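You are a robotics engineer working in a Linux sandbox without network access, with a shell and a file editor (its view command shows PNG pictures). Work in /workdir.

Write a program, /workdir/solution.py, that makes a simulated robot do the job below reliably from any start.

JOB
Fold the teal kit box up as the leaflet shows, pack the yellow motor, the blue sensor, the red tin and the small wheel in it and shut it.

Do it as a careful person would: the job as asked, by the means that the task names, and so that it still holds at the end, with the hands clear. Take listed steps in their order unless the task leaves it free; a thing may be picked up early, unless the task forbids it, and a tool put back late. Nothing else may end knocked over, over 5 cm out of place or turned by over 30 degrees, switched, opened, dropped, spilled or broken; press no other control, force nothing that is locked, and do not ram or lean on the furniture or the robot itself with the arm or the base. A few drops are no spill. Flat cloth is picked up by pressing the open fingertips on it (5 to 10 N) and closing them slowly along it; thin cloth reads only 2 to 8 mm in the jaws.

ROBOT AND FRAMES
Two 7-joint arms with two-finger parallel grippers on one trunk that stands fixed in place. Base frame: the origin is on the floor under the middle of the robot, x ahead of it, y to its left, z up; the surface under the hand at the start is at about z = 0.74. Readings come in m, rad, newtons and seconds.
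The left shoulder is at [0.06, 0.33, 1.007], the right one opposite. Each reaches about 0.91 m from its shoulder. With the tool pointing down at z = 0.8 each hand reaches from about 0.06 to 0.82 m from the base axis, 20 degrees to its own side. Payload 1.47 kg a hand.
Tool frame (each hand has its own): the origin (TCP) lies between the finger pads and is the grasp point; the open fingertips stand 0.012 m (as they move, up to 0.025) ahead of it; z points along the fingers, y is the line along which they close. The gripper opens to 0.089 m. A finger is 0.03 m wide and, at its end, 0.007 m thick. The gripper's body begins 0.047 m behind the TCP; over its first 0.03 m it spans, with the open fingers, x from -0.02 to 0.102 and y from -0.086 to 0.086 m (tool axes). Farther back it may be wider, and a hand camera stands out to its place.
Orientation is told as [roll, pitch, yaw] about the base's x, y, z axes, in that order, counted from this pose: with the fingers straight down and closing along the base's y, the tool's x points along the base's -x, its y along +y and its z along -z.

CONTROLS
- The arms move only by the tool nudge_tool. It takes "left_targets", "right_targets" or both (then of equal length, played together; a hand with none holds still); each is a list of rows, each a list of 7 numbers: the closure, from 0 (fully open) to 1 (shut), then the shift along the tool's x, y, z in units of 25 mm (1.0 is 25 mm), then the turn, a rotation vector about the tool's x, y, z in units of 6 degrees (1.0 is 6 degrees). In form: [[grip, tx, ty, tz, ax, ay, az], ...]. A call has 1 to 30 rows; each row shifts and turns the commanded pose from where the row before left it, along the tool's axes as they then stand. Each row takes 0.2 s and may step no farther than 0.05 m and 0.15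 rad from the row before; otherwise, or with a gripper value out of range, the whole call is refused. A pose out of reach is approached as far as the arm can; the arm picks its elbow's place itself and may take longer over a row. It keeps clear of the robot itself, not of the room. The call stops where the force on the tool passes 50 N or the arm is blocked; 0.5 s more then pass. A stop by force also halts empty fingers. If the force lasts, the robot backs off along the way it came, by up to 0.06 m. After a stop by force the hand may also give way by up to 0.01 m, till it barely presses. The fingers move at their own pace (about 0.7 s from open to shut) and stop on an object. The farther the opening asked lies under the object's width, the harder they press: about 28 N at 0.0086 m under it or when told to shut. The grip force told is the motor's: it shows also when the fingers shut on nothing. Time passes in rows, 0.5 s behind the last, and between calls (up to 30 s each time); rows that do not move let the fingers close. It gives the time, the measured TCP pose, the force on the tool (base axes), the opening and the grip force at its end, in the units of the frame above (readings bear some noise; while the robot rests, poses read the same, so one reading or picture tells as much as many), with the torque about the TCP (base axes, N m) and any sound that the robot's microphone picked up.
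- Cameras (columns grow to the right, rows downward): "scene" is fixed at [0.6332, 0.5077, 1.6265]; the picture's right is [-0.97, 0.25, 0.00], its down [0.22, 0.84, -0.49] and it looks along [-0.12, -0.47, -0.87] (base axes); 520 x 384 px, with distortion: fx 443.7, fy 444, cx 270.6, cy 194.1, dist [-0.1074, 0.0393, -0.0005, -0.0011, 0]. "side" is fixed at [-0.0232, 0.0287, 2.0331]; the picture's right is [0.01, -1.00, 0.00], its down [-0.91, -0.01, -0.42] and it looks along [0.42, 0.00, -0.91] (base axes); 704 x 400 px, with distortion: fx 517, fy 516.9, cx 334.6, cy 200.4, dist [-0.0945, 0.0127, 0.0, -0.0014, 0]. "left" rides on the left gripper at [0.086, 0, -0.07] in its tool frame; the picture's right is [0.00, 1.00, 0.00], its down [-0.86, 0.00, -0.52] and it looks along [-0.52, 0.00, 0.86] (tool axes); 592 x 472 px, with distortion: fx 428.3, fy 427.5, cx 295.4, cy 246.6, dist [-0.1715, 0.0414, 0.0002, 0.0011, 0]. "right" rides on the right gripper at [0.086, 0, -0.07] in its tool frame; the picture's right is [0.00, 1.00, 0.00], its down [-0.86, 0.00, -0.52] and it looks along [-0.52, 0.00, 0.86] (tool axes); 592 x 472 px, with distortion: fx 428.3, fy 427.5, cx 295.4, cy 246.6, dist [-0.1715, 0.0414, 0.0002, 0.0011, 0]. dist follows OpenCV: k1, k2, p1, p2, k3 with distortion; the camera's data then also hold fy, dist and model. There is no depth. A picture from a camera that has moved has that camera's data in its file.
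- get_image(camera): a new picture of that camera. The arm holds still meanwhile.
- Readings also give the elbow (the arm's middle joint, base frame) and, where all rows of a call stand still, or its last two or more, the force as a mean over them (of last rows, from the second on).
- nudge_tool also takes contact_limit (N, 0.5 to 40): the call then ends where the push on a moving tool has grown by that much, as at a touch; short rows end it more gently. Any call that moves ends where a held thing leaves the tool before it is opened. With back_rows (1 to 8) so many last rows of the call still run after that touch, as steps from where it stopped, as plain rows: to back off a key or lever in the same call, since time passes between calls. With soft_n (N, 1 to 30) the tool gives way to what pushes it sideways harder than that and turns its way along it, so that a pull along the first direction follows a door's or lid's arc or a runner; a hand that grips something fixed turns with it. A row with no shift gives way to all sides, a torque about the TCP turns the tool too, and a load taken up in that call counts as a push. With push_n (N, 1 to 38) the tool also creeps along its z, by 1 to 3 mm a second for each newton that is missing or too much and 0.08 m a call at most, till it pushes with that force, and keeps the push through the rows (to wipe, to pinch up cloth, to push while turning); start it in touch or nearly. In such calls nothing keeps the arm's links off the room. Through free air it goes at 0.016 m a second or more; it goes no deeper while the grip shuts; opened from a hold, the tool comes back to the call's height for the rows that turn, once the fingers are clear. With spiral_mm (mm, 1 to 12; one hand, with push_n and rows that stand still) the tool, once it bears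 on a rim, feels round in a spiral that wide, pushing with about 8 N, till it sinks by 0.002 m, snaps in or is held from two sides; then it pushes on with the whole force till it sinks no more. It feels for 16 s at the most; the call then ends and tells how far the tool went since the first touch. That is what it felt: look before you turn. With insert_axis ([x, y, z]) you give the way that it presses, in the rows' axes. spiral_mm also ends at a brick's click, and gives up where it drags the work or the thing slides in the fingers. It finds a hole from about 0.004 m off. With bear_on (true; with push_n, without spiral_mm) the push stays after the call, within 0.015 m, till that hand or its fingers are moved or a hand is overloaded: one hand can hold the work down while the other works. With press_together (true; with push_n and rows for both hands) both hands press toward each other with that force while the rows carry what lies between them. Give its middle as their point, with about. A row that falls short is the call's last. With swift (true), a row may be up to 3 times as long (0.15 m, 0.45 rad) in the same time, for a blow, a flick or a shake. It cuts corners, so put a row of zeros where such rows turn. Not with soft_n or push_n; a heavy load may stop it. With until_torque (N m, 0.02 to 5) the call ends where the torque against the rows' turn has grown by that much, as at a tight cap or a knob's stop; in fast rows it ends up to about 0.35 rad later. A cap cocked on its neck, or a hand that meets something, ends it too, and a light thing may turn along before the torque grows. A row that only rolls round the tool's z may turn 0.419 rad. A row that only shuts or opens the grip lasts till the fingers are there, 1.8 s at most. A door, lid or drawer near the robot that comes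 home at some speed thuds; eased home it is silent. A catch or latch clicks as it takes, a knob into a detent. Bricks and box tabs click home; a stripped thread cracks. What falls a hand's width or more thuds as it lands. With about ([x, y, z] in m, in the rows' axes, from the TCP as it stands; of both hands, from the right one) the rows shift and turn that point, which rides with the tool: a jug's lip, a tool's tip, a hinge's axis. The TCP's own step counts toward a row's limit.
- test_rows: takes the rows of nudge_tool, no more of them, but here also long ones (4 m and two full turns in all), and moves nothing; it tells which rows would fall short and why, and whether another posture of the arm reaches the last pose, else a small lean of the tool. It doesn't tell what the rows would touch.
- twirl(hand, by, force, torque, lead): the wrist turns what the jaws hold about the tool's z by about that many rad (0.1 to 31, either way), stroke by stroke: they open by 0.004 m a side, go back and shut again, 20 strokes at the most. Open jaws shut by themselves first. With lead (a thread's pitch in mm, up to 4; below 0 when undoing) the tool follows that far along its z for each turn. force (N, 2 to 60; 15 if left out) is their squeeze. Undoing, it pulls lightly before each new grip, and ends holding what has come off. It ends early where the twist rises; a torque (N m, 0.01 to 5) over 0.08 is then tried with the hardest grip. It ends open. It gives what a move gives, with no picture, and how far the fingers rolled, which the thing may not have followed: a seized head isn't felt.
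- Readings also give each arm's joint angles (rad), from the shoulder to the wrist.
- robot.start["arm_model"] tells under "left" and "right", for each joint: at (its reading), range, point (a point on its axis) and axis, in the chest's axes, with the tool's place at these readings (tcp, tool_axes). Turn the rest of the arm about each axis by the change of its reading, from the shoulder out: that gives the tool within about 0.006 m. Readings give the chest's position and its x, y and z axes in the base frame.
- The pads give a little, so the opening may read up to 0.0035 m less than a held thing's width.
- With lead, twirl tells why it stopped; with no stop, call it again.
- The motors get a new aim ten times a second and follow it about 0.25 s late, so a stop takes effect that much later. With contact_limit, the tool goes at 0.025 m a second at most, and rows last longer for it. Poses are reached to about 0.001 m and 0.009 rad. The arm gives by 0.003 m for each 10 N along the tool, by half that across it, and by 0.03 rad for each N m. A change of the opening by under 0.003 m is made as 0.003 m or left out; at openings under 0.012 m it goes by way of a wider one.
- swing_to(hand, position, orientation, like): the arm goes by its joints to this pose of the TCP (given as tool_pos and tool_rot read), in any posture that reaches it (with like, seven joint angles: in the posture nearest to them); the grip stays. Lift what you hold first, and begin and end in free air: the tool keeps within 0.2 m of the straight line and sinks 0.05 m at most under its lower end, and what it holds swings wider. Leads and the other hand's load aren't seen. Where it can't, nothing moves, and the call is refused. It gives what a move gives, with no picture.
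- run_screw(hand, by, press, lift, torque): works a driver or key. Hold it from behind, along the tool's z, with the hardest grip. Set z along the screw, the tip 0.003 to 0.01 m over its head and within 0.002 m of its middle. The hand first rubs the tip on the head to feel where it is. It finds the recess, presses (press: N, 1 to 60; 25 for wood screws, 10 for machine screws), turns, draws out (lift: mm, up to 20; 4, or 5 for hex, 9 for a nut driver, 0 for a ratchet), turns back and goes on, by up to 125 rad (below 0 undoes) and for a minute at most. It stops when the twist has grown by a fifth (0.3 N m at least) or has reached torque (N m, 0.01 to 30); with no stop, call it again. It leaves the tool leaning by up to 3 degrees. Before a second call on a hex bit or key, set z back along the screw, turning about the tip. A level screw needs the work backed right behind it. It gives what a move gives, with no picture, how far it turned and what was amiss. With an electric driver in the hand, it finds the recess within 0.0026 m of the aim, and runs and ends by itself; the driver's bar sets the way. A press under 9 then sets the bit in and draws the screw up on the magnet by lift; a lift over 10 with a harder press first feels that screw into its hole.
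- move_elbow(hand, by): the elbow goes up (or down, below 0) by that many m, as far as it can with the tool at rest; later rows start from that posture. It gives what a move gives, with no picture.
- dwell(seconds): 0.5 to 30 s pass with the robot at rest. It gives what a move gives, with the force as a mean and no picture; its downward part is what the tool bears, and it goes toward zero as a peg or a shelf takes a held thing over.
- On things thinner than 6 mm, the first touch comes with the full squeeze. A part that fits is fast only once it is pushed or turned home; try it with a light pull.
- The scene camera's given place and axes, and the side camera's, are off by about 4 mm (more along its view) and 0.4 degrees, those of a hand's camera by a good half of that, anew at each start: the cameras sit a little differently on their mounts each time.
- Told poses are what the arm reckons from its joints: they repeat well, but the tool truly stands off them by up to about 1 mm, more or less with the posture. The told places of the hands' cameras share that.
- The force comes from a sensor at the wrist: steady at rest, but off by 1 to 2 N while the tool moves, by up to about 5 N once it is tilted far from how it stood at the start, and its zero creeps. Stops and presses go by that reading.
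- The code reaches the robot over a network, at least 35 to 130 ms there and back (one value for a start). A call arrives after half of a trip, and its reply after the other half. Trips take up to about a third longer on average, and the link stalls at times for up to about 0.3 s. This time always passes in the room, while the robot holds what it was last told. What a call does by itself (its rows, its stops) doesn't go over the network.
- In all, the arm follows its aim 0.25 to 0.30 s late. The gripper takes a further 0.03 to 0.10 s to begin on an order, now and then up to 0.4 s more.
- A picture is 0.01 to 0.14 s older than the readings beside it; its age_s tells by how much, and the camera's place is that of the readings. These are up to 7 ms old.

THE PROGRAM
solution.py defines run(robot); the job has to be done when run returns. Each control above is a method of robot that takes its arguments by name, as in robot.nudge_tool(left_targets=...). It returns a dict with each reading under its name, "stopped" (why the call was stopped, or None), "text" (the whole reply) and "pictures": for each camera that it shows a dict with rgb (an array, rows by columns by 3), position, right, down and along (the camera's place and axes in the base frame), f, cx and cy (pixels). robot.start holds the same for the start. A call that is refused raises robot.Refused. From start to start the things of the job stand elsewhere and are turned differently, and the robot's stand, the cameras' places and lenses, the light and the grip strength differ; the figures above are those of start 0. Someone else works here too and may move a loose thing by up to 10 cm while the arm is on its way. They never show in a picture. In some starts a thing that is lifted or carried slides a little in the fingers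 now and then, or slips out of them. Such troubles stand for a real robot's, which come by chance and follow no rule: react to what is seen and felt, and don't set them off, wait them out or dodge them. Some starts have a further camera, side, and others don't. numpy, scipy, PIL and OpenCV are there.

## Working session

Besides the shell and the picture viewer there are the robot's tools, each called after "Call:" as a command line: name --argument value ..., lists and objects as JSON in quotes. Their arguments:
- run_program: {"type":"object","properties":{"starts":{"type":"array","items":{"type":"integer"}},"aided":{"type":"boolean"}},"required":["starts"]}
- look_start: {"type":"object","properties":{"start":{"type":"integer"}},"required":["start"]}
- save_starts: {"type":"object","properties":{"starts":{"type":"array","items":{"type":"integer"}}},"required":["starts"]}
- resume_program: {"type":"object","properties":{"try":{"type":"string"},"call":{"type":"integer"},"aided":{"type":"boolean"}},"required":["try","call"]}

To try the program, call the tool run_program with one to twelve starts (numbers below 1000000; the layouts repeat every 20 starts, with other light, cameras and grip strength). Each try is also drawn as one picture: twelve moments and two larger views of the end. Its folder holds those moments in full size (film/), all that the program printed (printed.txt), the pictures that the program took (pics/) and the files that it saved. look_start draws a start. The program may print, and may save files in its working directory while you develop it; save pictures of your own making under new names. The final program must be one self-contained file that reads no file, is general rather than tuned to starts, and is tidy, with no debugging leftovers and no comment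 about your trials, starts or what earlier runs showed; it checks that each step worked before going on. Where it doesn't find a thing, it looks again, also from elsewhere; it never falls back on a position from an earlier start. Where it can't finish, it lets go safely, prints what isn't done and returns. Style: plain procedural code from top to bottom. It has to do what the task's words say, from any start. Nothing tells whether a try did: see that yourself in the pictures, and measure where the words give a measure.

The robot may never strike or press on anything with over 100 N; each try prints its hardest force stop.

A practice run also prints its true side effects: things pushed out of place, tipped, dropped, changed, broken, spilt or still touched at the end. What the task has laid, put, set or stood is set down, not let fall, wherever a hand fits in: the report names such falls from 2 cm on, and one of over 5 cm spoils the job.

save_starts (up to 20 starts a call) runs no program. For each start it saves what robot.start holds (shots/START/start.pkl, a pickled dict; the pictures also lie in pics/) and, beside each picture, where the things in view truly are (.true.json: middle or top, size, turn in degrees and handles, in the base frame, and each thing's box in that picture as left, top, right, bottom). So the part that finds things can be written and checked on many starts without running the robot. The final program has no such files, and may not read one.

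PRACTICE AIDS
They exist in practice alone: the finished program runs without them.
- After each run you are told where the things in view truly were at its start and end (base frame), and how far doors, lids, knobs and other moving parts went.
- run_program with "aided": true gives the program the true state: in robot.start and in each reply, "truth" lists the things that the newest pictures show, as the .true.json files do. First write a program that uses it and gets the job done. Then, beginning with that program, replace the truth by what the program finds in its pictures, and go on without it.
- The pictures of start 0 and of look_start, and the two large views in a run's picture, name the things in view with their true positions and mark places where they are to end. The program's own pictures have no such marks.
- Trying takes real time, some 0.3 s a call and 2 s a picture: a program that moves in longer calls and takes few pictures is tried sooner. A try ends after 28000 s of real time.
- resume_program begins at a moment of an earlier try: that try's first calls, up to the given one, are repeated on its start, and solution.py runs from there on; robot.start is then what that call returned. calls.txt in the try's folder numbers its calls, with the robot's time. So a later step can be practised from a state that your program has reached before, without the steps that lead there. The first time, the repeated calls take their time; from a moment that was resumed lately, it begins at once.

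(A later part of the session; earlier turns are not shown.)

View /tmp/slips.png

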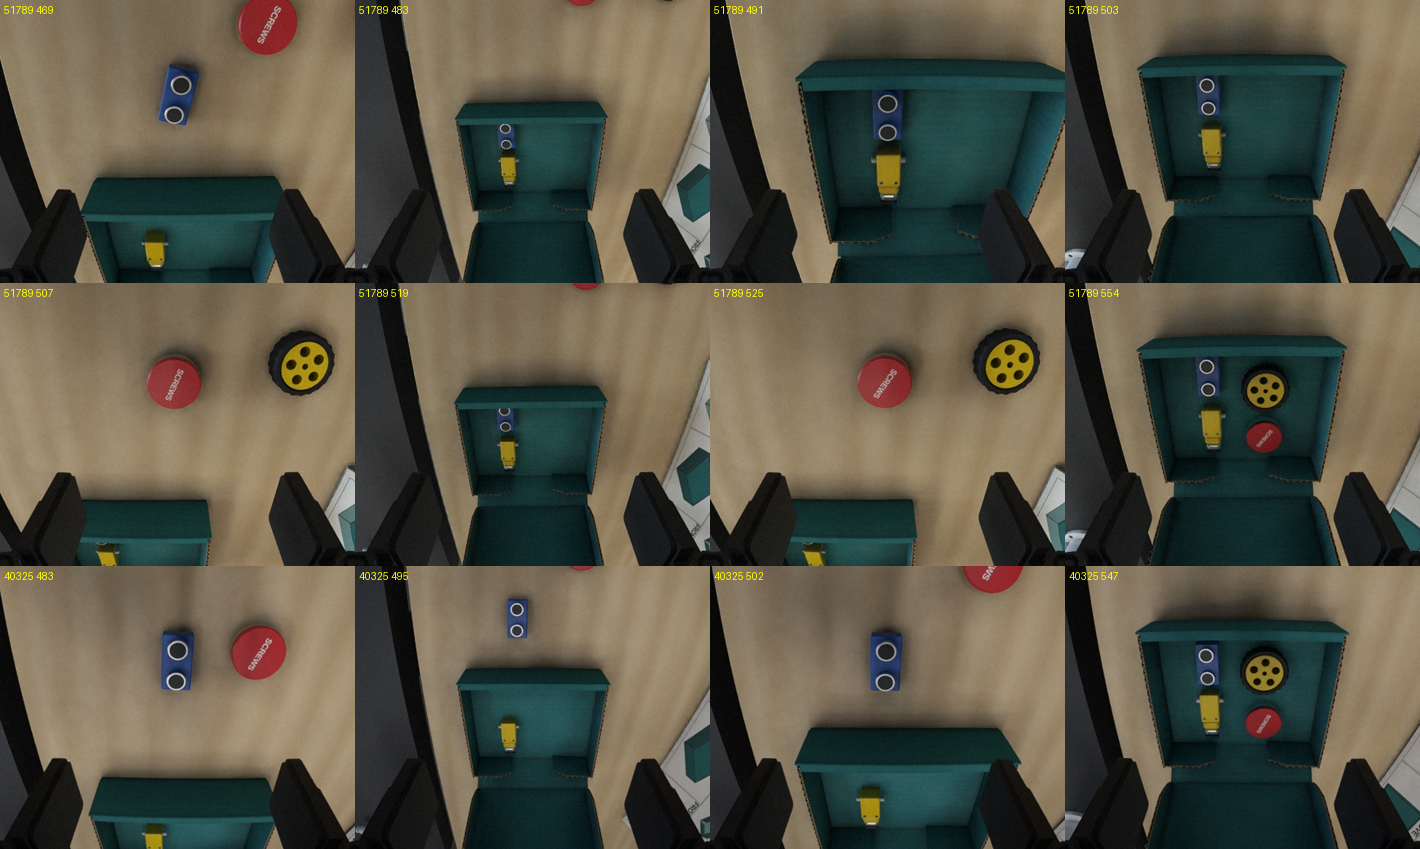

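Call:
run_program --starts '[217341,328463,439584,541607,652728,763851,874975]'

```text
start 217341: the program ran to its end; ended at 1260 s after 511 calls; force stops 0; side effects: none; picture: runs/059_start217341/film.png
truly, at the start (base frame, m): teal kit box middle [0.491, -0.02, 0.741], turned 153.0 degrees; yellow motor middle [0.353, 0.242, 0.749], turned -72.0 degrees; teal kit box inside top [0.491, -0.021, 0.743], turned 153.0 degrees; blue sensor middle [0.445, 0.224, 0.749], turned -80.0 degrees; red tin middle [0.53, 0.231, 0.749], turned -124.0 degrees; small wheel middle [0.617, 0.25, 0.749], turned -116.0 degrees; teal kit box back wall middle [0.441, -0.116, 0.741], turned to -0.0 degrees (shut 90.0, open 0.0); teal kit box left side middle [0.598, -0.075, 0.741], turned to 0.0 degrees (shut 90.0, open 0.0); teal kit box left back ear middle [0.549, -0.171, 0.741], turned to 0.0 degrees (shut 90.0, open 0.0); teal kit box front wall middle [0.541, 0.076, 0.741], turned to -0.0 degrees (shut 90.0, open 0.0); teal kit box right side middle [0.384, 0.036, 0.741], turned to 0.0 degrees (shut 90.0, open 0.0); teal kit box left front ear middle [0.648, 0.02, 0.741], turned to -0.0 degrees (shut 90.0, open 0.0); teal kit box wall top middle [0.555, 0.103, 0.741], turned to -0.0 degrees (shut 90.0, open 0.0); teal kit box right back ear middle [0.335, -0.06, 0.741], turned to 0.0 degrees (shut 90.0, open 0.0); teal kit box inner wall middle [0.569, 0.129, 0.741], turned to -0.0 degrees (shut 90.0, open 0.0); teal kit box right front ear middle [0.434, 0.131, 0.741], turned to -0.0 degrees (shut 90.0, open 0.0)
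truly, at the end (base frame, m): teal kit box middle [0.467, 0.003, 0.741], turned -179.0 degrees; yellow motor middle [0.43, -0.027, 0.752], turned -88.0 degrees; teal kit box inside top [0.467, 0.001, 0.743], turned -179.0 degrees; blue sensor middle [0.428, 0.038, 0.752], turned -88.0 degrees; red tin middle [0.495, -0.032, 0.752], turned -124.0 degrees; small wheel middle [0.492, 0.032, 0.752], turned -116.0 degrees; teal kit box wall top middle [0.465, 0.082, 0.795], turned to 87.0 degrees (shut 90.0, open 0.0); teal kit box right front ear middle [0.401, 0.08, 0.768], turned to 89.6 degrees (shut 90.0, open 0.0); teal kit box right back ear middle [0.405, -0.077, 0.768], turned to 89.5 degrees (shut 90.0, open 0.0); teal kit box front wall middle [0.465, 0.085, 0.768], turned to 89.5 degrees (shut 90.0, open 0.0); teal kit box back wall middle [0.469, -0.08, 0.768], turned to 87.6 degrees (shut 90.0, open 0.0); teal kit box inner wall middle [0.465, 0.078, 0.769], turned to 92.3 degrees (shut 90.0, open 0.0); teal kit box lid flap middle [0.465, 0.073, 0.772], turned to 87.1 degrees (shut 90.0, open 0.0); teal kit box left front ear middle [0.529, 0.083, 0.767], turned to 89.6 degrees (shut 90.0, open 0.0); teal kit box left back ear middle [0.533, -0.074, 0.767], turned to 89.6 degrees (shut 90.0, open 0.0); teal kit box lid middle [0.467, -0.004, 0.794], turned to 92.7 degrees (shut 90.0, open 0.0)
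truly, parts that move: teal kit box back wall turns from 90 (shut) to 0 (open) degrees: -0 at the start, -0.3 to 90.5 on the way, 87.6 at the end; teal kit box left side turns from 90 (shut) to 0 (open) degrees: 0 at the start, 0 to 152.3 on the way, 91 at the end; teal kit box left back ear turns from 90 (shut) to 0 (open) degrees: 0 at the start, -50 to 157.7 on the way, 89.6 at the end; teal kit box front wall turns from 90 (shut) to 0 (open) degrees: -0 at the start, -0 to 90.6 on the way, 89.5 at the end; teal kit box right side turns from 90 (shut) to 0 (open) degrees: 0 at the start, 0 to 150.5 on the way, 90.3 at the end; teal kit box left front ear turns from 90 (shut) to 0 (open) degrees: -0 at the start, -50.1 to 158.2 on the way, 89.6 at the end; teal kit box wall top turns from 90 (shut) to 0 (open) degrees: -0 at the start, -0 to 91.2 on the way, 87 at the end; teal kit box right back ear turns from 90 (shut) to 0 (open) degrees: 0 at the start, -43.6 to 159.3 on the way, 89.5 at the end
The box is folded, packed and shut.

start 328463: the program ran to its end; ended at 1239 s after 498 calls; force stops 0; side effects: none; picture: runs/059_start328463/film.png
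truly, at the start (base frame, m): teal kit box middle [0.525, -0.039, 0.741], turned 168.0 degrees; yellow motor middle [0.379, 0.227, 0.749], turned -81.0 degrees; teal kit box inside top [0.525, -0.041, 0.743], turned 168.0 degrees; blue sensor middle [0.461, 0.243, 0.749], turned -100.0 degrees; red tin middle [0.536, 0.3, 0.749], turned -100.0 degrees; small wheel middle [0.612, 0.306, 0.749], turned -99.0 degrees; teal kit box right front ear middle [0.43, 0.091, 0.741], turned to -0.0 degrees (shut 90.0, open 0.0); teal kit box right back ear middle [0.385, -0.119, 0.741], turned to 0.0 degrees (shut 90.0, open 0.0); teal kit box right side middle [0.407, -0.014, 0.741], turned to 0.0 degrees (shut 90.0, open 0.0); teal kit box inner wall middle [0.56, 0.125, 0.741], turned to -0.0 degrees (shut 90.0, open 0.0); teal kit box wall top middle [0.554, 0.096, 0.741], turned to -0.0 degrees (shut 90.0, open 0.0); teal kit box back wall middle [0.503, -0.145, 0.741], turned to -0.0 degrees (shut 90.0, open 0.0); teal kit box right lid wing middle [0.373, -0.226, 0.741], turned to 0.0 degrees (shut 90.0, open 0.0); teal kit box front wall middle [0.548, 0.067, 0.741], turned to -0.0 degrees (shut 90.0, open 0.0); teal kit box lid middle [0.482, -0.246, 0.741], turned to 0.0 degrees (shut 90.0, open 0.0); teal kit box left back ear middle [0.621, -0.169, 0.741], turned to 0.0 degrees (shut 90.0, open 0.0)
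truly, at the end (base frame, m): teal kit box middle [0.47, 0.001, 0.741], turned -179.0 degrees; yellow motor middle [0.432, -0.031, 0.752], turned -89.0 degrees; teal kit box inside top [0.47, -0.001, 0.743], turned -179.0 degrees; blue sensor middle [0.431, 0.036, 0.752], turned -89.0 degrees; red tin middle [0.495, -0.034, 0.752], turned -101.0 degrees; small wheel middle [0.495, 0.029, 0.752], turned -99.0 degrees; teal kit box wall top middle [0.469, 0.08, 0.795], turned to 87.1 degrees (shut 90.0, open 0.0); teal kit box right front ear middle [0.404, 0.079, 0.768], turned to 89.6 degrees (shut 90.0, open 0.0); teal kit box right back ear middle [0.406, -0.078, 0.768], turned to 89.5 degrees (shut 90.0, open 0.0); teal kit box front wall middle [0.469, 0.083, 0.768], turned to 89.5 degrees (shut 90.0, open 0.0); teal kit box back wall middle [0.47, -0.082, 0.768], turned to 87.6 degrees (shut 90.0, open 0.0); teal kit box inner wall middle [0.469, 0.076, 0.769], turned to 92.1 degrees (shut 90.0, open 0.0); teal kit box lid flap middle [0.469, 0.071, 0.773], turned to 87.5 degrees (shut 90.0, open 0.0); teal kit box left front ear middle [0.533, 0.08, 0.767], turned to 89.6 degrees (shut 90.0, open 0.0); teal kit box left back ear middle [0.535, -0.077, 0.767], turned to 89.5 degrees (shut 90.0, open 0.0); teal kit box lid middle [0.47, -0.006, 0.795], turned to 92.2 degrees (shut 90.0, open 0.0)
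truly, parts that move: teal kit box right front ear turns from 90 (shut) to 0 (open) degrees: -0 at the start, -45 to 158.6 on the way, 89.6 at the end; teal kit box right back ear turns from 90 (shut) to 0 (open) degrees: 0 at the start, -44.9 to 157.5 on the way, 89.5 at the end; teal kit box right side turns from 90 (shut) to 0 (open) degrees: 0 at the start, 0 to 150.8 on the way, 90.3 at the end; teal kit box inner wall turns from 90 (shut) to 0 (open) degrees: -0 at the start, -0 to 134 on the way, 92.1 at the end; teal kit box wall top turns from 90 (shut) to 0 (open) degrees: -0 at the start, -0 to 91 on the way, 87.1 at the end; teal kit box back wall turns from 90 (shut) to 0 (open) degrees: -0 at the start, -0.4 to 90.5 on the way, 87.6 at the end; teal kit box right lid wing turns from 90 (shut) to 0 (open) degrees: 0 at the start, 0 to 157.6 on the way, 94.3 at the end; teal kit box front wall turns from 90 (shut) to 0 (open) degrees: -0 at the start, -0.1 to 90.6 on the way, 89.5 at the end
The box is folded, packed and shut.

start 439584: the program ran to its end; ended at 1305 s after 523 calls; force stops 0; side effects: none; picture: runs/059_start439584/film.png
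truly, at the start (base frame, m): teal kit box middle [0.517, -0.099, 0.741], turned 168.0 degrees; yellow motor middle [0.377, 0.236, 0.749], turned -72.0 degrees; teal kit box inside top [0.517, -0.101, 0.743], turned 168.0 degrees; blue sensor middle [0.437, 0.215, 0.749], turned -93.0 degrees; red tin middle [0.543, 0.258, 0.749], turned -88.0 degrees; small wheel middle [0.64, 0.252, 0.749], turned -83.0 degrees; shop rag middle [0.133, 0.822, 0.961], its own corners [[0.243, 0.708, 0.961], [0.249, 0.926, 0.961], [0.029, 0.932, 0.961], [0.023, 0.714, 0.961]], 100% lying open; teal kit box right side middle [0.399, -0.074, 0.741], turned to 0.0 degrees (shut 90.0, open 0.0); teal kit box front wall middle [0.54, 0.007, 0.741], turned to -0.0 degrees (shut 90.0, open 0.0); teal kit box back wall middle [0.495, -0.205, 0.741], turned to -0.0 degrees (shut 90.0, open 0.0); teal kit box wall top middle [0.546, 0.036, 0.741], turned to -0.0 degrees (shut 90.0, open 0.0); teal kit box right front ear middle [0.422, 0.031, 0.741], turned to -0.0 degrees (shut 90.0, open 0.0); teal kit box left side middle [0.635, -0.125, 0.741], turned to 0.0 degrees (shut 90.0, open 0.0); teal kit box right back ear middle [0.377, -0.18, 0.741], turned to 0.0 degrees (shut 90.0, open 0.0); teal kit box inner wall middle [0.552, 0.064, 0.741], turned to -0.0 degrees (shut 90.0, open 0.0); teal kit box left front ear middle [0.657, -0.019, 0.741], turned to -0.0 degrees (shut 90.0, open 0.0)
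truly, at the end (base frame, m): teal kit box middle [0.469, 0.001, 0.741], turned -179.0 degrees; yellow motor middle [0.429, -0.032, 0.752], turned -89.0 degrees; teal kit box inside top [0.469, 0.0, 0.743], turned -179.0 degrees; blue sensor middle [0.43, 0.037, 0.752], turned -88.0 degrees; red tin middle [0.495, -0.034, 0.752], turned -89.0 degrees; small wheel middle [0.493, 0.03, 0.752], turned -83.0 degrees; teal kit box wall top middle [0.467, 0.08, 0.795], turned to 85.6 degrees (shut 90.0, open 0.0); teal kit box right back ear middle [0.406, -0.079, 0.768], turned to 89.5 degrees (shut 90.0, open 0.0); teal kit box right front ear middle [0.402, 0.078, 0.768], turned to 89.6 degrees (shut 90.0, open 0.0); teal kit box front wall middle [0.467, 0.083, 0.768], turned to 89.5 degrees (shut 90.0, open 0.0); teal kit box back wall middle [0.471, -0.081, 0.768], turned to 87.6 degrees (shut 90.0, open 0.0); teal kit box inner wall middle [0.467, 0.076, 0.769], turned to 93.6 degrees (shut 90.0, open 0.0); teal kit box lid flap middle [0.467, 0.071, 0.773], turned to 87.7 degrees (shut 90.0, open 0.0); teal kit box left front ear middle [0.531, 0.081, 0.767], turned to 89.6 degrees (shut 90.0, open 0.0); teal kit box left back ear middle [0.535, -0.076, 0.767], turned to 89.5 degrees (shut 90.0, open 0.0); teal kit box lid middle [0.469, -0.006, 0.795], turned to 92.0 degrees (shut 90.0, open 0.0)
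truly, parts that move: teal kit box right side turns from 90 (shut) to 0 (open) degrees: 0 at the start, 0 to 149.1 on the way, 89.9 at the end; teal kit box front wall turns from 90 (shut) to 0 (open) degrees: -0 at the start, -0.1 to 90.6 on the way, 89.5 at the end; teal kit box back wall turns from 90 (shut) to 0 (open) degrees: -0 at the start, -0.5 to 90.5 on the way, 87.6 at the end; teal kit box wall top turns from 90 (shut) to 0 (open) degrees: -0 at the start, -0 to 89.6 on the way, 85.6 at the end; teal kit box right front ear turns from 90 (shut) to 0 (open) degrees: -0 at the start, -38.2 to 156.5 on the way, 89.6 at the end; teal kit box left side turns from 90 (shut) to 0 (open) degrees: 0 at the start, 0 to 152.4 on the way, 91 at the end; teal kit box right back ear turns from 90 (shut) to 0 (open) degrees: 0 at the start, -38.2 to 158.3 on the way, 89.5 at the end; teal kit box inner wall turns from 90 (shut) to 0 (open) degrees: -0 at the start, -0 to 135.5 on the way, 93.6 at the end
The box is folded, packed and shut.

start 541607: the program ran to its end; ended at 1265 s after 530 calls; force stops 0; side effects: none; picture: runs/059_start541607/film.png
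truly, at the start (base frame, m): teal kit box middle [0.49, -0.046, 0.741], turned 175.0 degrees; yellow motor middle [0.379, 0.248, 0.749], turned -109.0 degrees; teal kit box inside top [0.489, -0.047, 0.743], turned 175.0 degrees; blue sensor middle [0.465, 0.227, 0.749], turned -69.0 degrees; red tin middle [0.526, 0.195, 0.749], turned -85.0 degrees; small wheel middle [0.603, 0.239, 0.749], turned -120.0 degrees; teal kit box back wall middle [0.48, -0.154, 0.741], turned to -0.0 degrees (shut 90.0, open 0.0); teal kit box right side middle [0.369, -0.035, 0.741], turned to 0.0 degrees (shut 90.0, open 0.0); teal kit box right back ear middle [0.36, -0.142, 0.741], turned to 0.0 degrees (shut 90.0, open 0.0); teal kit box front wall middle [0.499, 0.062, 0.741], turned to -0.0 degrees (shut 90.0, open 0.0); teal kit box left side middle [0.61, -0.056, 0.741], turned to 0.0 degrees (shut 90.0, open 0.0); teal kit box left back ear middle [0.6, -0.163, 0.741], turned to 0.0 degrees (shut 90.0, open 0.0); teal kit box lid middle [0.471, -0.256, 0.741], turned to 0.0 degrees (shut 90.0, open 0.0); teal kit box right front ear middle [0.379, 0.072, 0.741], turned to -0.0 degrees (shut 90.0, open 0.0); teal kit box wall top middle [0.502, 0.092, 0.741], turned to -0.0 degrees (shut 90.0, open 0.0); teal kit box right lid wing middle [0.361, -0.25, 0.741], turned to 0.0 degrees (shut 90.0, open 0.0)
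truly, at the end (base frame, m): teal kit box middle [0.466, 0.003, 0.741], turned -178.0 degrees; yellow motor middle [0.43, -0.028, 0.752], turned -89.0 degrees; teal kit box inside top [0.466, 0.001, 0.743], turned -178.0 degrees; blue sensor middle [0.429, 0.038, 0.752], turned -89.0 degrees; red tin middle [0.493, -0.034, 0.752], turned -83.0 degrees; small wheel middle [0.493, 0.03, 0.752], turned -119.0 degrees; teal kit box wall top middle [0.463, 0.082, 0.795], turned to 86.9 degrees (shut 90.0, open 0.0); teal kit box right front ear middle [0.398, 0.079, 0.768], turned to 89.6 degrees (shut 90.0, open 0.0); teal kit box front wall middle [0.463, 0.085, 0.768], turned to 89.5 degrees (shut 90.0, open 0.0); teal kit box right back ear middle [0.404, -0.078, 0.768], turned to 89.5 degrees (shut 90.0, open 0.0); teal kit box inner wall middle [0.463, 0.078, 0.769], turned to 92.3 degrees (shut 90.0, open 0.0); teal kit box back wall middle [0.469, -0.08, 0.768], turned to 87.6 degrees (shut 90.0, open 0.0); teal kit box lid flap middle [0.463, 0.073, 0.773], turned to 87.5 degrees (shut 90.0, open 0.0); teal kit box left front ear middle [0.527, 0.084, 0.767], turned to 89.6 degrees (shut 90.0, open 0.0); teal kit box left back ear middle [0.533, -0.073, 0.767], turned to 89.7 degrees (shut 90.0, open 0.0); teal kit box lid middle [0.466, -0.004, 0.795], turned to 92.2 degrees (shut 90.0, open 0.0)
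truly, parts that move: teal kit box back wall turns from 90 (shut) to 0 (open) degrees: -0 at the start, -0.2 to 90.5 on the way, 87.6 at the end; teal kit box right side turns from 90 (shut) to 0 (open) degrees: 0 at the start, 0 to 148.7 on the way, 90 at the end; teal kit box right back ear turns from 90 (shut) to 0 (open) degrees: 0 at the start, -36.4 to 156.9 on the way, 89.5 at the end; teal kit box front wall turns from 90 (shut) to 0 (open) degrees: -0 at the start, -0.1 to 90.6 on the way, 89.5 at the end; teal kit box left side turns from 90 (shut) to 0 (open) degrees: 0 at the start, 0 to 152.4 on the way, 91 at the end; teal kit box left back ear turns from 90 (shut) to 0 (open) degrees: 0 at the start, -50.7 to 161.1 on the way, 89.7 at the end; teal kit box lid turns from 90 (shut) to 0 (open) degrees: 0 at the start, -0.4 to 92.2 on the way, 92.2 at the end; teal kit box right front ear turns from 90 (shut) to 0 (open) degrees: -0 at the start, -36.4 to 157.1 on the way, 89.6 at the end
The box is folded, packed and shut.

start 652728: the program ran to its end; ended at 1174 s after 493 calls; force stops 0; side effects: none; picture: runs/059_start652728/film.png
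truly, at the start (base frame, m): teal kit box middle [0.508, -0.055, 0.741], turned 156.0 degrees; yellow motor middle [0.4, 0.248, 0.749], turned -104.0 degrees; teal kit box inside top [0.507, -0.057, 0.743], turned 156.0 degrees; blue sensor middle [0.46, 0.26, 0.749], turned -111.0 degrees; red tin middle [0.535, 0.219, 0.749], turned -96.0 degrees; small wheel middle [0.622, 0.221, 0.749], turned -75.0 degrees; teal kit box right side middle [0.398, -0.006, 0.741], turned to 0.0 degrees (shut 90.0, open 0.0); teal kit box right back ear middle [0.354, -0.104, 0.741], turned to 0.0 degrees (shut 90.0, open 0.0); teal kit box back wall middle [0.463, -0.154, 0.741], turned to -0.0 degrees (shut 90.0, open 0.0); teal kit box right front ear middle [0.442, 0.092, 0.741], turned to -0.0 degrees (shut 90.0, open 0.0); teal kit box right lid wing middle [0.319, -0.206, 0.741], turned to 0.0 degrees (shut 90.0, open 0.0); teal kit box front wall middle [0.552, 0.043, 0.741], turned to -0.0 degrees (shut 90.0, open 0.0); teal kit box lid middle [0.421, -0.248, 0.741], turned to 0.0 degrees (shut 90.0, open 0.0); teal kit box wall top middle [0.564, 0.071, 0.741], turned to -0.0 degrees (shut 90.0, open 0.0); teal kit box inner wall middle [0.576, 0.097, 0.741], turned to -0.0 degrees (shut 90.0, open 0.0); teal kit box left side middle [0.618, -0.105, 0.741], turned to 0.0 degrees (shut 90.0, open 0.0)
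truly, at the end (base frame, m): teal kit box middle [0.468, 0.001, 0.741], turned -179.0 degrees; yellow motor middle [0.43, -0.029, 0.752], turned -89.0 degrees; teal kit box inside top [0.468, 0.0, 0.743], turned -179.0 degrees; blue sensor middle [0.429, 0.038, 0.752], turned -88.0 degrees; red tin middle [0.495, -0.032, 0.752], turned -96.0 degrees; small wheel middle [0.493, 0.03, 0.752], turned -75.0 degrees; teal kit box wall top middle [0.467, 0.08, 0.795], turned to 86.9 degrees (shut 90.0, open 0.0); teal kit box right front ear middle [0.402, 0.078, 0.768], turned to 89.6 degrees (shut 90.0, open 0.0); teal kit box right back ear middle [0.406, -0.078, 0.768], turned to 89.6 degrees (shut 90.0, open 0.0); teal kit box front wall middle [0.467, 0.083, 0.768], turned to 89.5 degrees (shut 90.0, open 0.0); teal kit box back wall middle [0.47, -0.081, 0.768], turned to 87.6 degrees (shut 90.0, open 0.0); teal kit box inner wall middle [0.467, 0.076, 0.769], turned to 92.4 degrees (shut 90.0, open 0.0); teal kit box lid flap middle [0.467, 0.072, 0.772], turned to 87.4 degrees (shut 90.0, open 0.0); teal kit box left front ear middle [0.531, 0.081, 0.768], turned to 89.6 degrees (shut 90.0, open 0.0); teal kit box left back ear middle [0.534, -0.076, 0.768], turned to 89.7 degrees (shut 90.0, open 0.0); teal kit box lid middle [0.468, -0.006, 0.795], turned to 92.3 degrees (shut 90.0, open 0.0)
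truly, parts that move: teal kit box right side turns from 90 (shut) to 0 (open) degrees: 0 at the start, 0 to 152.3 on the way, 90.3 at the end; teal kit box right back ear turns from 90 (shut) to 0 (open) degrees: 0 at the start, -50.3 to 158.1 on the way, 89.6 at the end; teal kit box back wall turns from 90 (shut) to 0 (open) degrees: -0 at the start, -0.4 to 90.5 on the way, 87.6 at the end; teal kit box right front ear turns from 90 (shut) to 0 (open) degrees: -0 at the start, -50.4 to 159.5 on the way, 89.6 at the end; teal kit box right lid wing turns from 90 (shut) to 0 (open) degrees: 0 at the start, 0 to 153.9 on the way, 92 at the end; teal kit box front wall turns from 90 (shut) to 0 (open) degrees: -0 at the start, -0.1 to 90.6 on the way, 89.5 at the end; teal kit box lid turns from 90 (shut) to 0 (open) degrees: 0 at the start, -0.4 to 92.3 on the way, 92.3 at the end; teal kit box wall top turns from 90 (shut) to 0 (open) degrees: -0 at the start, -0 to 91 on the way, 86.9 at the end
The box is folded, packed and shut.

start 763851: the program ran to its end; ended at 1224 s after 509 calls; force stops 0; side effects: none; picture: runs/059_start763851/film.png
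truly, at the start (base frame, m): teal kit box middle [0.46, -0.012, 0.741], turned 148.0 degrees; yellow motor middle [0.326, 0.28, 0.749], turned -76.0 degrees; teal kit box inside top [0.459, -0.014, 0.743], turned 148.0 degrees; blue sensor middle [0.391, 0.246, 0.749], turned -75.0 degrees; red tin middle [0.468, 0.276, 0.749], turned -107.0 degrees; small wheel middle [0.578, 0.299, 0.749], turned -121.0 degrees; teal kit box back wall middle [0.403, -0.104, 0.741], turned to -0.0 degrees (shut 90.0, open 0.0); teal kit box left side middle [0.562, -0.076, 0.741], turned to 0.0 degrees (shut 90.0, open 0.0); teal kit box front wall middle [0.517, 0.08, 0.741], turned to -0.0 degrees (shut 90.0, open 0.0); teal kit box right side middle [0.357, 0.051, 0.741], turned to 0.0 degrees (shut 90.0, open 0.0); teal kit box left back ear middle [0.505, -0.167, 0.741], turned to 0.0 degrees (shut 90.0, open 0.0); teal kit box wall top middle [0.533, 0.105, 0.741], turned to -0.0 degrees (shut 90.0, open 0.0); teal kit box right back ear middle [0.301, -0.04, 0.741], turned to 0.0 degrees (shut 90.0, open 0.0); teal kit box left front ear middle [0.619, 0.015, 0.741], turned to -0.0 degrees (shut 90.0, open 0.0); box leaflet middle [0.736, -0.021, 0.873], turned -100.0 degrees; teal kit box right front ear middle [0.414, 0.143, 0.741], turned to -0.0 degrees (shut 90.0, open 0.0)
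truly, at the end (base frame, m): teal kit box middle [0.419, 0.002, 0.741], turned -178.0 degrees; yellow motor middle [0.385, -0.03, 0.752], turned -87.0 degrees; teal kit box inside top [0.419, 0.0, 0.743], turned -178.0 degrees; blue sensor middle [0.379, 0.037, 0.752], turned -87.0 degrees; red tin middle [0.445, -0.033, 0.752], turned -108.0 degrees; small wheel middle [0.442, 0.03, 0.752], turned -121.0 degrees; teal kit box wall top middle [0.415, 0.08, 0.795], turned to 86.3 degrees (shut 90.0, open 0.0); teal kit box front wall middle [0.415, 0.083, 0.768], turned to 89.5 degrees (shut 90.0, open 0.0); teal kit box back wall middle [0.422, -0.081, 0.768], turned to 87.6 degrees (shut 90.0, open 0.0); teal kit box inner wall middle [0.415, 0.076, 0.769], turned to 92.9 degrees (shut 90.0, open 0.0); teal kit box right back ear middle [0.358, -0.08, 0.768], turned to 89.5 degrees (shut 90.0, open 0.0); teal kit box lid flap middle [0.416, 0.072, 0.773], turned to 87.5 degrees (shut 90.0, open 0.0); teal kit box right front ear middle [0.351, 0.077, 0.768], turned to 89.6 degrees (shut 90.0, open 0.0); teal kit box left front ear middle [0.479, 0.083, 0.767], turned to 89.6 degrees (shut 90.0, open 0.0); teal kit box left back ear middle [0.486, -0.074, 0.767], turned to 89.8 degrees (shut 90.0, open 0.0); teal kit box lid middle [0.419, -0.005, 0.795], turned to 92.2 degrees (shut 90.0, open 0.0)
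truly, parts that move: teal kit box back wall turns from 90 (shut) to 0 (open) degrees: -0 at the start, -0.3 to 90.5 on the way, 87.6 at the end; teal kit box left side turns from 90 (shut) to 0 (open) degrees: 0 at the start, 0 to 152.3 on the way, 91 at the end; teal kit box front wall turns from 90 (shut) to 0 (open) degrees: -0 at the start, -0.1 to 90.6 on the way, 89.5 at the end; teal kit box right side turns from 90 (shut) to 0 (open) degrees: 0 at the start, 0 to 150.8 on the way, 90.3 at the end; teal kit box left back ear turns from 90 (shut) to 0 (open) degrees: 0 at the start, -50.2 to 161 on the way, 89.8 at the end; teal kit box wall top turns from 90 (shut) to 0 (open) degrees: -0 at the start, -0 to 91 on the way, 86.3 at the end; teal kit box right back ear turns from 90 (shut) to 0 (open) degrees: 0 at the start, -44.7 to 157.5 on the way, 89.5 at the end; teal kit box left front ear turns from 90 (shut) to 0 (open) degrees: -0 at the start, -50.2 to 157.3 on the way, 89.6 at the end
The box is folded, packed and shut.

start 874975: the program ran to its end; ended at 1287 s after 527 calls; force stops 0; side effects: none; picture: runs/059_start874975/film.png
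truly, at the start (base frame, m): teal kit box middle [0.465, -0.079, 0.741], turned -165.0 degrees; yellow motor middle [0.373, 0.196, 0.749], turned -100.0 degrees; teal kit box inside top [0.465, -0.08, 0.743], turned -165.0 degrees; blue sensor middle [0.44, 0.213, 0.749], turned -65.0 degrees; red tin middle [0.515, 0.228, 0.749], turned -101.0 degrees; small wheel middle [0.598, 0.231, 0.749], turned -109.0 degrees; teal kit box right side middle [0.348, -0.11, 0.741], turned to 0.0 degrees (shut 90.0, open 0.0); teal kit box right front ear middle [0.32, -0.007, 0.741], turned to -0.0 degrees (shut 90.0, open 0.0); teal kit box front wall middle [0.436, 0.026, 0.741], turned to -0.0 degrees (shut 90.0, open 0.0); teal kit box wall top middle [0.428, 0.055, 0.741], turned to -0.0 degrees (shut 90.0, open 0.0); teal kit box right back ear middle [0.376, -0.214, 0.741], turned to 0.0 degrees (shut 90.0, open 0.0); teal kit box back wall middle [0.493, -0.183, 0.741], turned to -0.0 degrees (shut 90.0, open 0.0); teal kit box inner wall middle [0.421, 0.083, 0.741], turned to -0.0 degrees (shut 90.0, open 0.0); teal kit box left side middle [0.581, -0.047, 0.741], turned to 0.0 degrees (shut 90.0, open 0.0); teal kit box left front ear middle [0.553, 0.057, 0.741], turned to -0.0 degrees (shut 90.0, open 0.0); teal kit box left back ear middle [0.609, -0.151, 0.741], turned to 0.0 degrees (shut 90.0, open 0.0)
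truly, at the end (base frame, m): teal kit box middle [0.468, 0.003, 0.741], turned -179.0 degrees; yellow motor middle [0.431, -0.029, 0.752], turned -90.0 degrees; teal kit box inside top [0.468, 0.001, 0.743], turned -179.0 degrees; blue sensor middle [0.43, 0.039, 0.752], turned -89.0 degrees; red tin middle [0.495, -0.034, 0.752], turned -100.0 degrees; small wheel middle [0.493, 0.031, 0.752], turned -110.0 degrees; teal kit box wall top middle [0.467, 0.082, 0.795], turned to 86.4 degrees (shut 90.0, open 0.0); teal kit box right front ear middle [0.402, 0.08, 0.768], turned to 89.6 degrees (shut 90.0, open 0.0); teal kit box front wall middle [0.467, 0.085, 0.768], turned to 89.5 degrees (shut 90.0, open 0.0); teal kit box right back ear middle [0.405, -0.077, 0.768], turned to 89.5 degrees (shut 90.0, open 0.0); teal kit box back wall middle [0.47, -0.08, 0.768], turned to 87.6 degrees (shut 90.0, open 0.0); teal kit box inner wall middle [0.467, 0.078, 0.769], turned to 92.8 degrees (shut 90.0, open 0.0); teal kit box lid flap middle [0.467, 0.073, 0.773], turned to 87.4 degrees (shut 90.0, open 0.0); teal kit box left front ear middle [0.531, 0.083, 0.768], turned to 89.6 degrees (shut 90.0, open 0.0); teal kit box left back ear middle [0.534, -0.074, 0.767], turned to 89.5 degrees (shut 90.0, open 0.0); teal kit box lid middle [0.468, -0.004, 0.795], turned to 92.3 degrees (shut 90.0, open 0.0)
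truly, parts that move: teal kit box right side turns from 90 (shut) to 0 (open) degrees: 0 at the start, 0 to 151 on the way, 90.4 at the end; teal kit box right front ear turns from 90 (shut) to 0 (open) degrees: -0 at the start, -45.6 to 158.3 on the way, 89.6 at the end; teal kit box front wall turns from 90 (shut) to 0 (open) degrees: -0 at the start, -0.1 to 90.6 on the way, 89.5 at the end; teal kit box wall top turns from 90 (shut) to 0 (open) degrees: -0 at the start, -0 to 90.8 on the way, 86.4 at the end; teal kit box right back ear turns from 90 (shut) to 0 (open) degrees: 0 at the start, -45.6 to 156.2 on the way, 89.5 at the end; teal kit box back wall turns from 90 (shut) to 0 (open) degrees: -0 at the start, -0.2 to 90.5 on the way, 87.6 at the end; teal kit box inner wall turns from 90 (shut) to 0 (open) degrees: -0 at the start, -0 to 134.8 on the way, 92.8 at the end; teal kit box left side turns from 90 (shut) to 0 (open) degrees: 0 at the start, 0 to 152.6 on the way, 91 at the end
The box is folded, packed and shut.
```

```bash
cd /workdir && python3 - <<'E'
import glob, os
from PIL import Image, ImageDraw
dirs=sorted(glob.glob("runs/05[789]_start*"))
W,H=296,236
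im=Image.new("RGB",(W*5,H*4))
for i,d in enumerate(dirs):
    last=sorted(glob.glob(d+"/pics/*_right.png"))[-1]
    p=Image.open(last).resize((W,H))
    ImageDraw.Draw(p).text((4,4),d.split("start")[1],fill=(255,255,0))
    im.paste(p,(i%5*W,i//5*H))
    calls=[l.split() for l in open(d+"/calls.txt")]
    idx=[int(c[0]) for c in calls if c[3]=="get_image"]
    gaps=[b-a for a,b in zip(idx,idx[1:])]
    print(f"{d.split('start')[1]:>7}", " ".join(f"{g:2d}" for g in gaps[6:]))
im.save("/tmp/ends.png")
E
cmp solution.py solution_final1.py && cmp solution.py runs/059_start874975/solution.py && echo same; cat runs/05[789]_start*/printed.txt | sort | uniq -c
```

```text
   1020 10 26 17 10 26 27 14 24 14 20 14 35  7 14 14 27 27 23 15 16 11  8  2 12  4 12  4 12  4 12 10 25
   1022 10 26 17 10 33 14 24 14 19 14 32  7 14 14 25 27 20 15 15 11  8  2 12  4 12  4 12  4 12 10 25
   1026 10 31 17 10 26 14 24 14 17 14 35  7 14 14 27 40 11 21 23 15 15 11  8  2 12  4 12  4 12  4 12 10 25
   1030 10 31 17 10 23 14 24 14 20 14 32  7 14 14 25 24 13 22 15 15 11  8  2 12  4 12  4 12  4 12 10 25
   1033 10 25 17 10 30 14 24 14 19 14 31  7 14 14 26 23 11 23 14 15 11  8  2 12  4 12  4  2  2  2  2  2 12  4 12 10 25
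   1037 10 27 17 10 31 14 24 14 19 14 34  7 14 14 26 26 19 14 15 11  8  2 12  4 12  4 12  4 12 10 25
 106299 10 26 17 10 30 14 24 14 19 14 34  7 14 14 27 26 13 20 15 15 11  8  2 12  4 12  4 12  4 12 10 25
  40325 10 25 17 10 31 14 24 14 19 14 33  7 14 14 27 36 11 21 14 15 11  8  2 12  4 12  4  2 12  4 12  4 12 10 25
  51789 10 27 17 10 29 14 24 14 16 14 34  7 14 14 27 24 13 19 14 15 11  8  2 12  4 13  4  2  2 12  4 11  4  2 12  4 12 10 25
  62852 10 23 17 10 31 14 24 14 20 14 33  7 14 14 26 27 11 21 15 15 11  8  2 12  4 12  4 12  4 12 10 25
  73414 10 25 17 10 32 14 24 14 19 14 34  7 14 14 25 27 21 23 15 16 11  8  2 12  4 12  4 12  4 12 10 25
  84176 10 27 17 10 31 14 24 14 19 14 32  7 14 14 27 26 21 14 15 11  8  2 12  4 12  4 12  4 12 10 25
  95238 10 26 17 10 31 14 24 14 18 14 35  7 14 14 27 39 13 21 14 15 11  8  2 12  4 12  4 12  4 12 10 25
 217341 10 25 17 10 31 14 24 14 18 14 32  7 14 14 25 40 11 22 15 15 11  8  2 12  4 12  4 12  4 12 10 25
 328463 10 25 17 10 31 14 24 14 18 14 33  7 14 14 26 25 11 21 15 16 11  8  2 12  4 12  4 12  4 12 10 25
 439584 10 30 17 10 31 14 24 14 19 14 33  7 14 14 28 41 11 22 15 16 11  8  2 12  4 12  4 12  4 12 10 25
 541607 10 41 17 10 31 14 24 14 20 14 31  7 14 14 27 39 13 21 15 15 11  8  2 12  4 12  4 12  4 12 10 25
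 652728 10 25 17 10 31 14 24 14 19 14 32  7 14 14 27 27 24 15 16 11  8  2 12  4 12  4 12  4 12 10 25
 763851 10 24 17 10 31 14 24 14 18 14 32  7 14 14 26 42 11 19 14 15 11  8  2 12  4 12  4 12  4 12 10 25
 874975 10 32 17 10 26 14 24 14 17 14 33  7 14 14 26 13 37 13 23 14 16 11  8  2 12  4 12  4 12  4 12 10 25
same
     20 The box is folded, packed and shut.
      1 the left hand was stopped: stopped in row 12 (left hand): the held thing left the tool; the commanded pose is now the measured one
      2 the left hand was stopped: stopped in row 4 (left hand): the held thing left the tool; the commanded pose is now the measured one
```

View /tmp/ends.png

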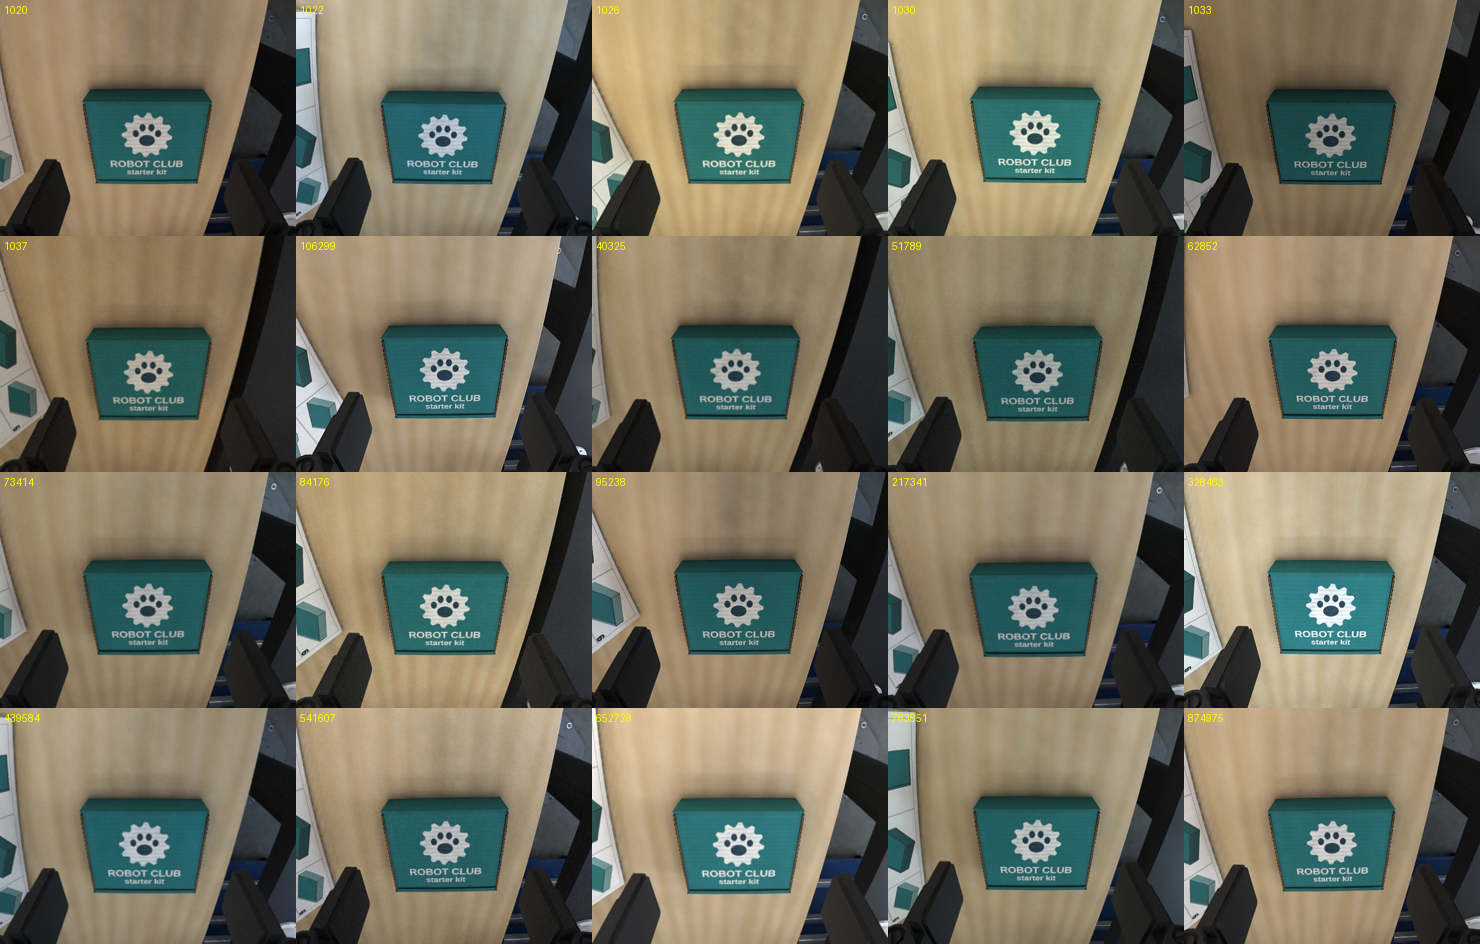

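```bash
cd /workdir && ls runs/057_start1033/pics | grep left.png | tail -14 | tr '\n' ' ' && python3 - <<'E'
import glob
from PIL import Image, ImageDraw
fs=sorted(glob.glob("runs/057_start1033/pics/*_left.png"))[-14:-2]
W,H=355,283
im=Image.new("RGB",(W*4,H*3))
for i,f in enumerate(fs):
    p=Image.open(f).resize((W,H)); ImageDraw.Draw(p).text((4,4),f[-12:],fill=(255,255,0)); im.paste(p,(i%4*W,i//4*H))
im.save("/tmp/tin.png")
E
sed -n 1,60p dev/lk.py; cat runs/057_start1033/pics/$(ls runs/057_start1033/pics | grep left.json | tail -1)
```

```text
449_left.png 451_left.png 464_left.png 468_left.png 480_left.png 484_left.png 486_left.png 488_left.png 490_left.png 492_left.png 495_left.png 507_left.png 511_left.png 523_left.png import pickle,glob,sys
import numpy as np, cv2
from PIL import Image
exec(open('/workdir/src/a_model.py').read()+open('/workdir/src/b_vision.py').read())
np.set_printoptions(precision=1,suppress=True,linewidth=200)
def looks(run):
    return pickle.load(open(glob.glob(f'/workdir/runs/{run}*/looks.pkl')[0],'rb'))
def use(l):
    state['table']=l['table']; state['mounts']=dict(l['mounts']); state['box']=dict(l['box'])
    return prepare(l['picture'],l['camera'])
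def rgb(v): return np.clip(np.dstack(v['rgb']),0,255).astype(np.uint8)
def sheet(ims,cols,name='/workdir/dev/a.png'):
    h=max(i.shape[0] for i in ims); w=max(i.shape[1] for i in ims)
    S=np.zeros((h*((len(ims)+cols-1)//cols),w*cols,3),np.uint8)
    for k,i in enumerate(ims): S[k//cols*h:k//cols*h+i.shape[0],k%cols*w:k%cols*w+i.shape[1]]=i
    Image.fromarray(S).save(name)
def overlay(v,box,sc=1):
    im=cv2.resize(rgb(v),None,fx=sc,fy=sc,interpolation=cv2.INTER_CUBIC)
    for p in place_model(box,CORNERS):
        px=(project(v,p.mean(1))+.5)*sc-.5
        cv2.polylines(im,[np.round(np.clip(px,-9999,9999)*16).astype(np.int32)],True,(255,0,255),1,shift=4)
    return im
{"position": [0.4163, 0.1342, 1.0234], "right": [0.9996, 0.0306, 0.004], "down": [0.0241, -0.8555, 0.5171], "along": [0.0193, -0.5168, -0.8559], "f": 428.3, "cx": 295.4, "cy": 246.6, "fy": 427.5, "dist": [-0.1715, 0.0414, 0.0002, 0.0011, 0], "model": "radial", "age_s": 0.039}
```

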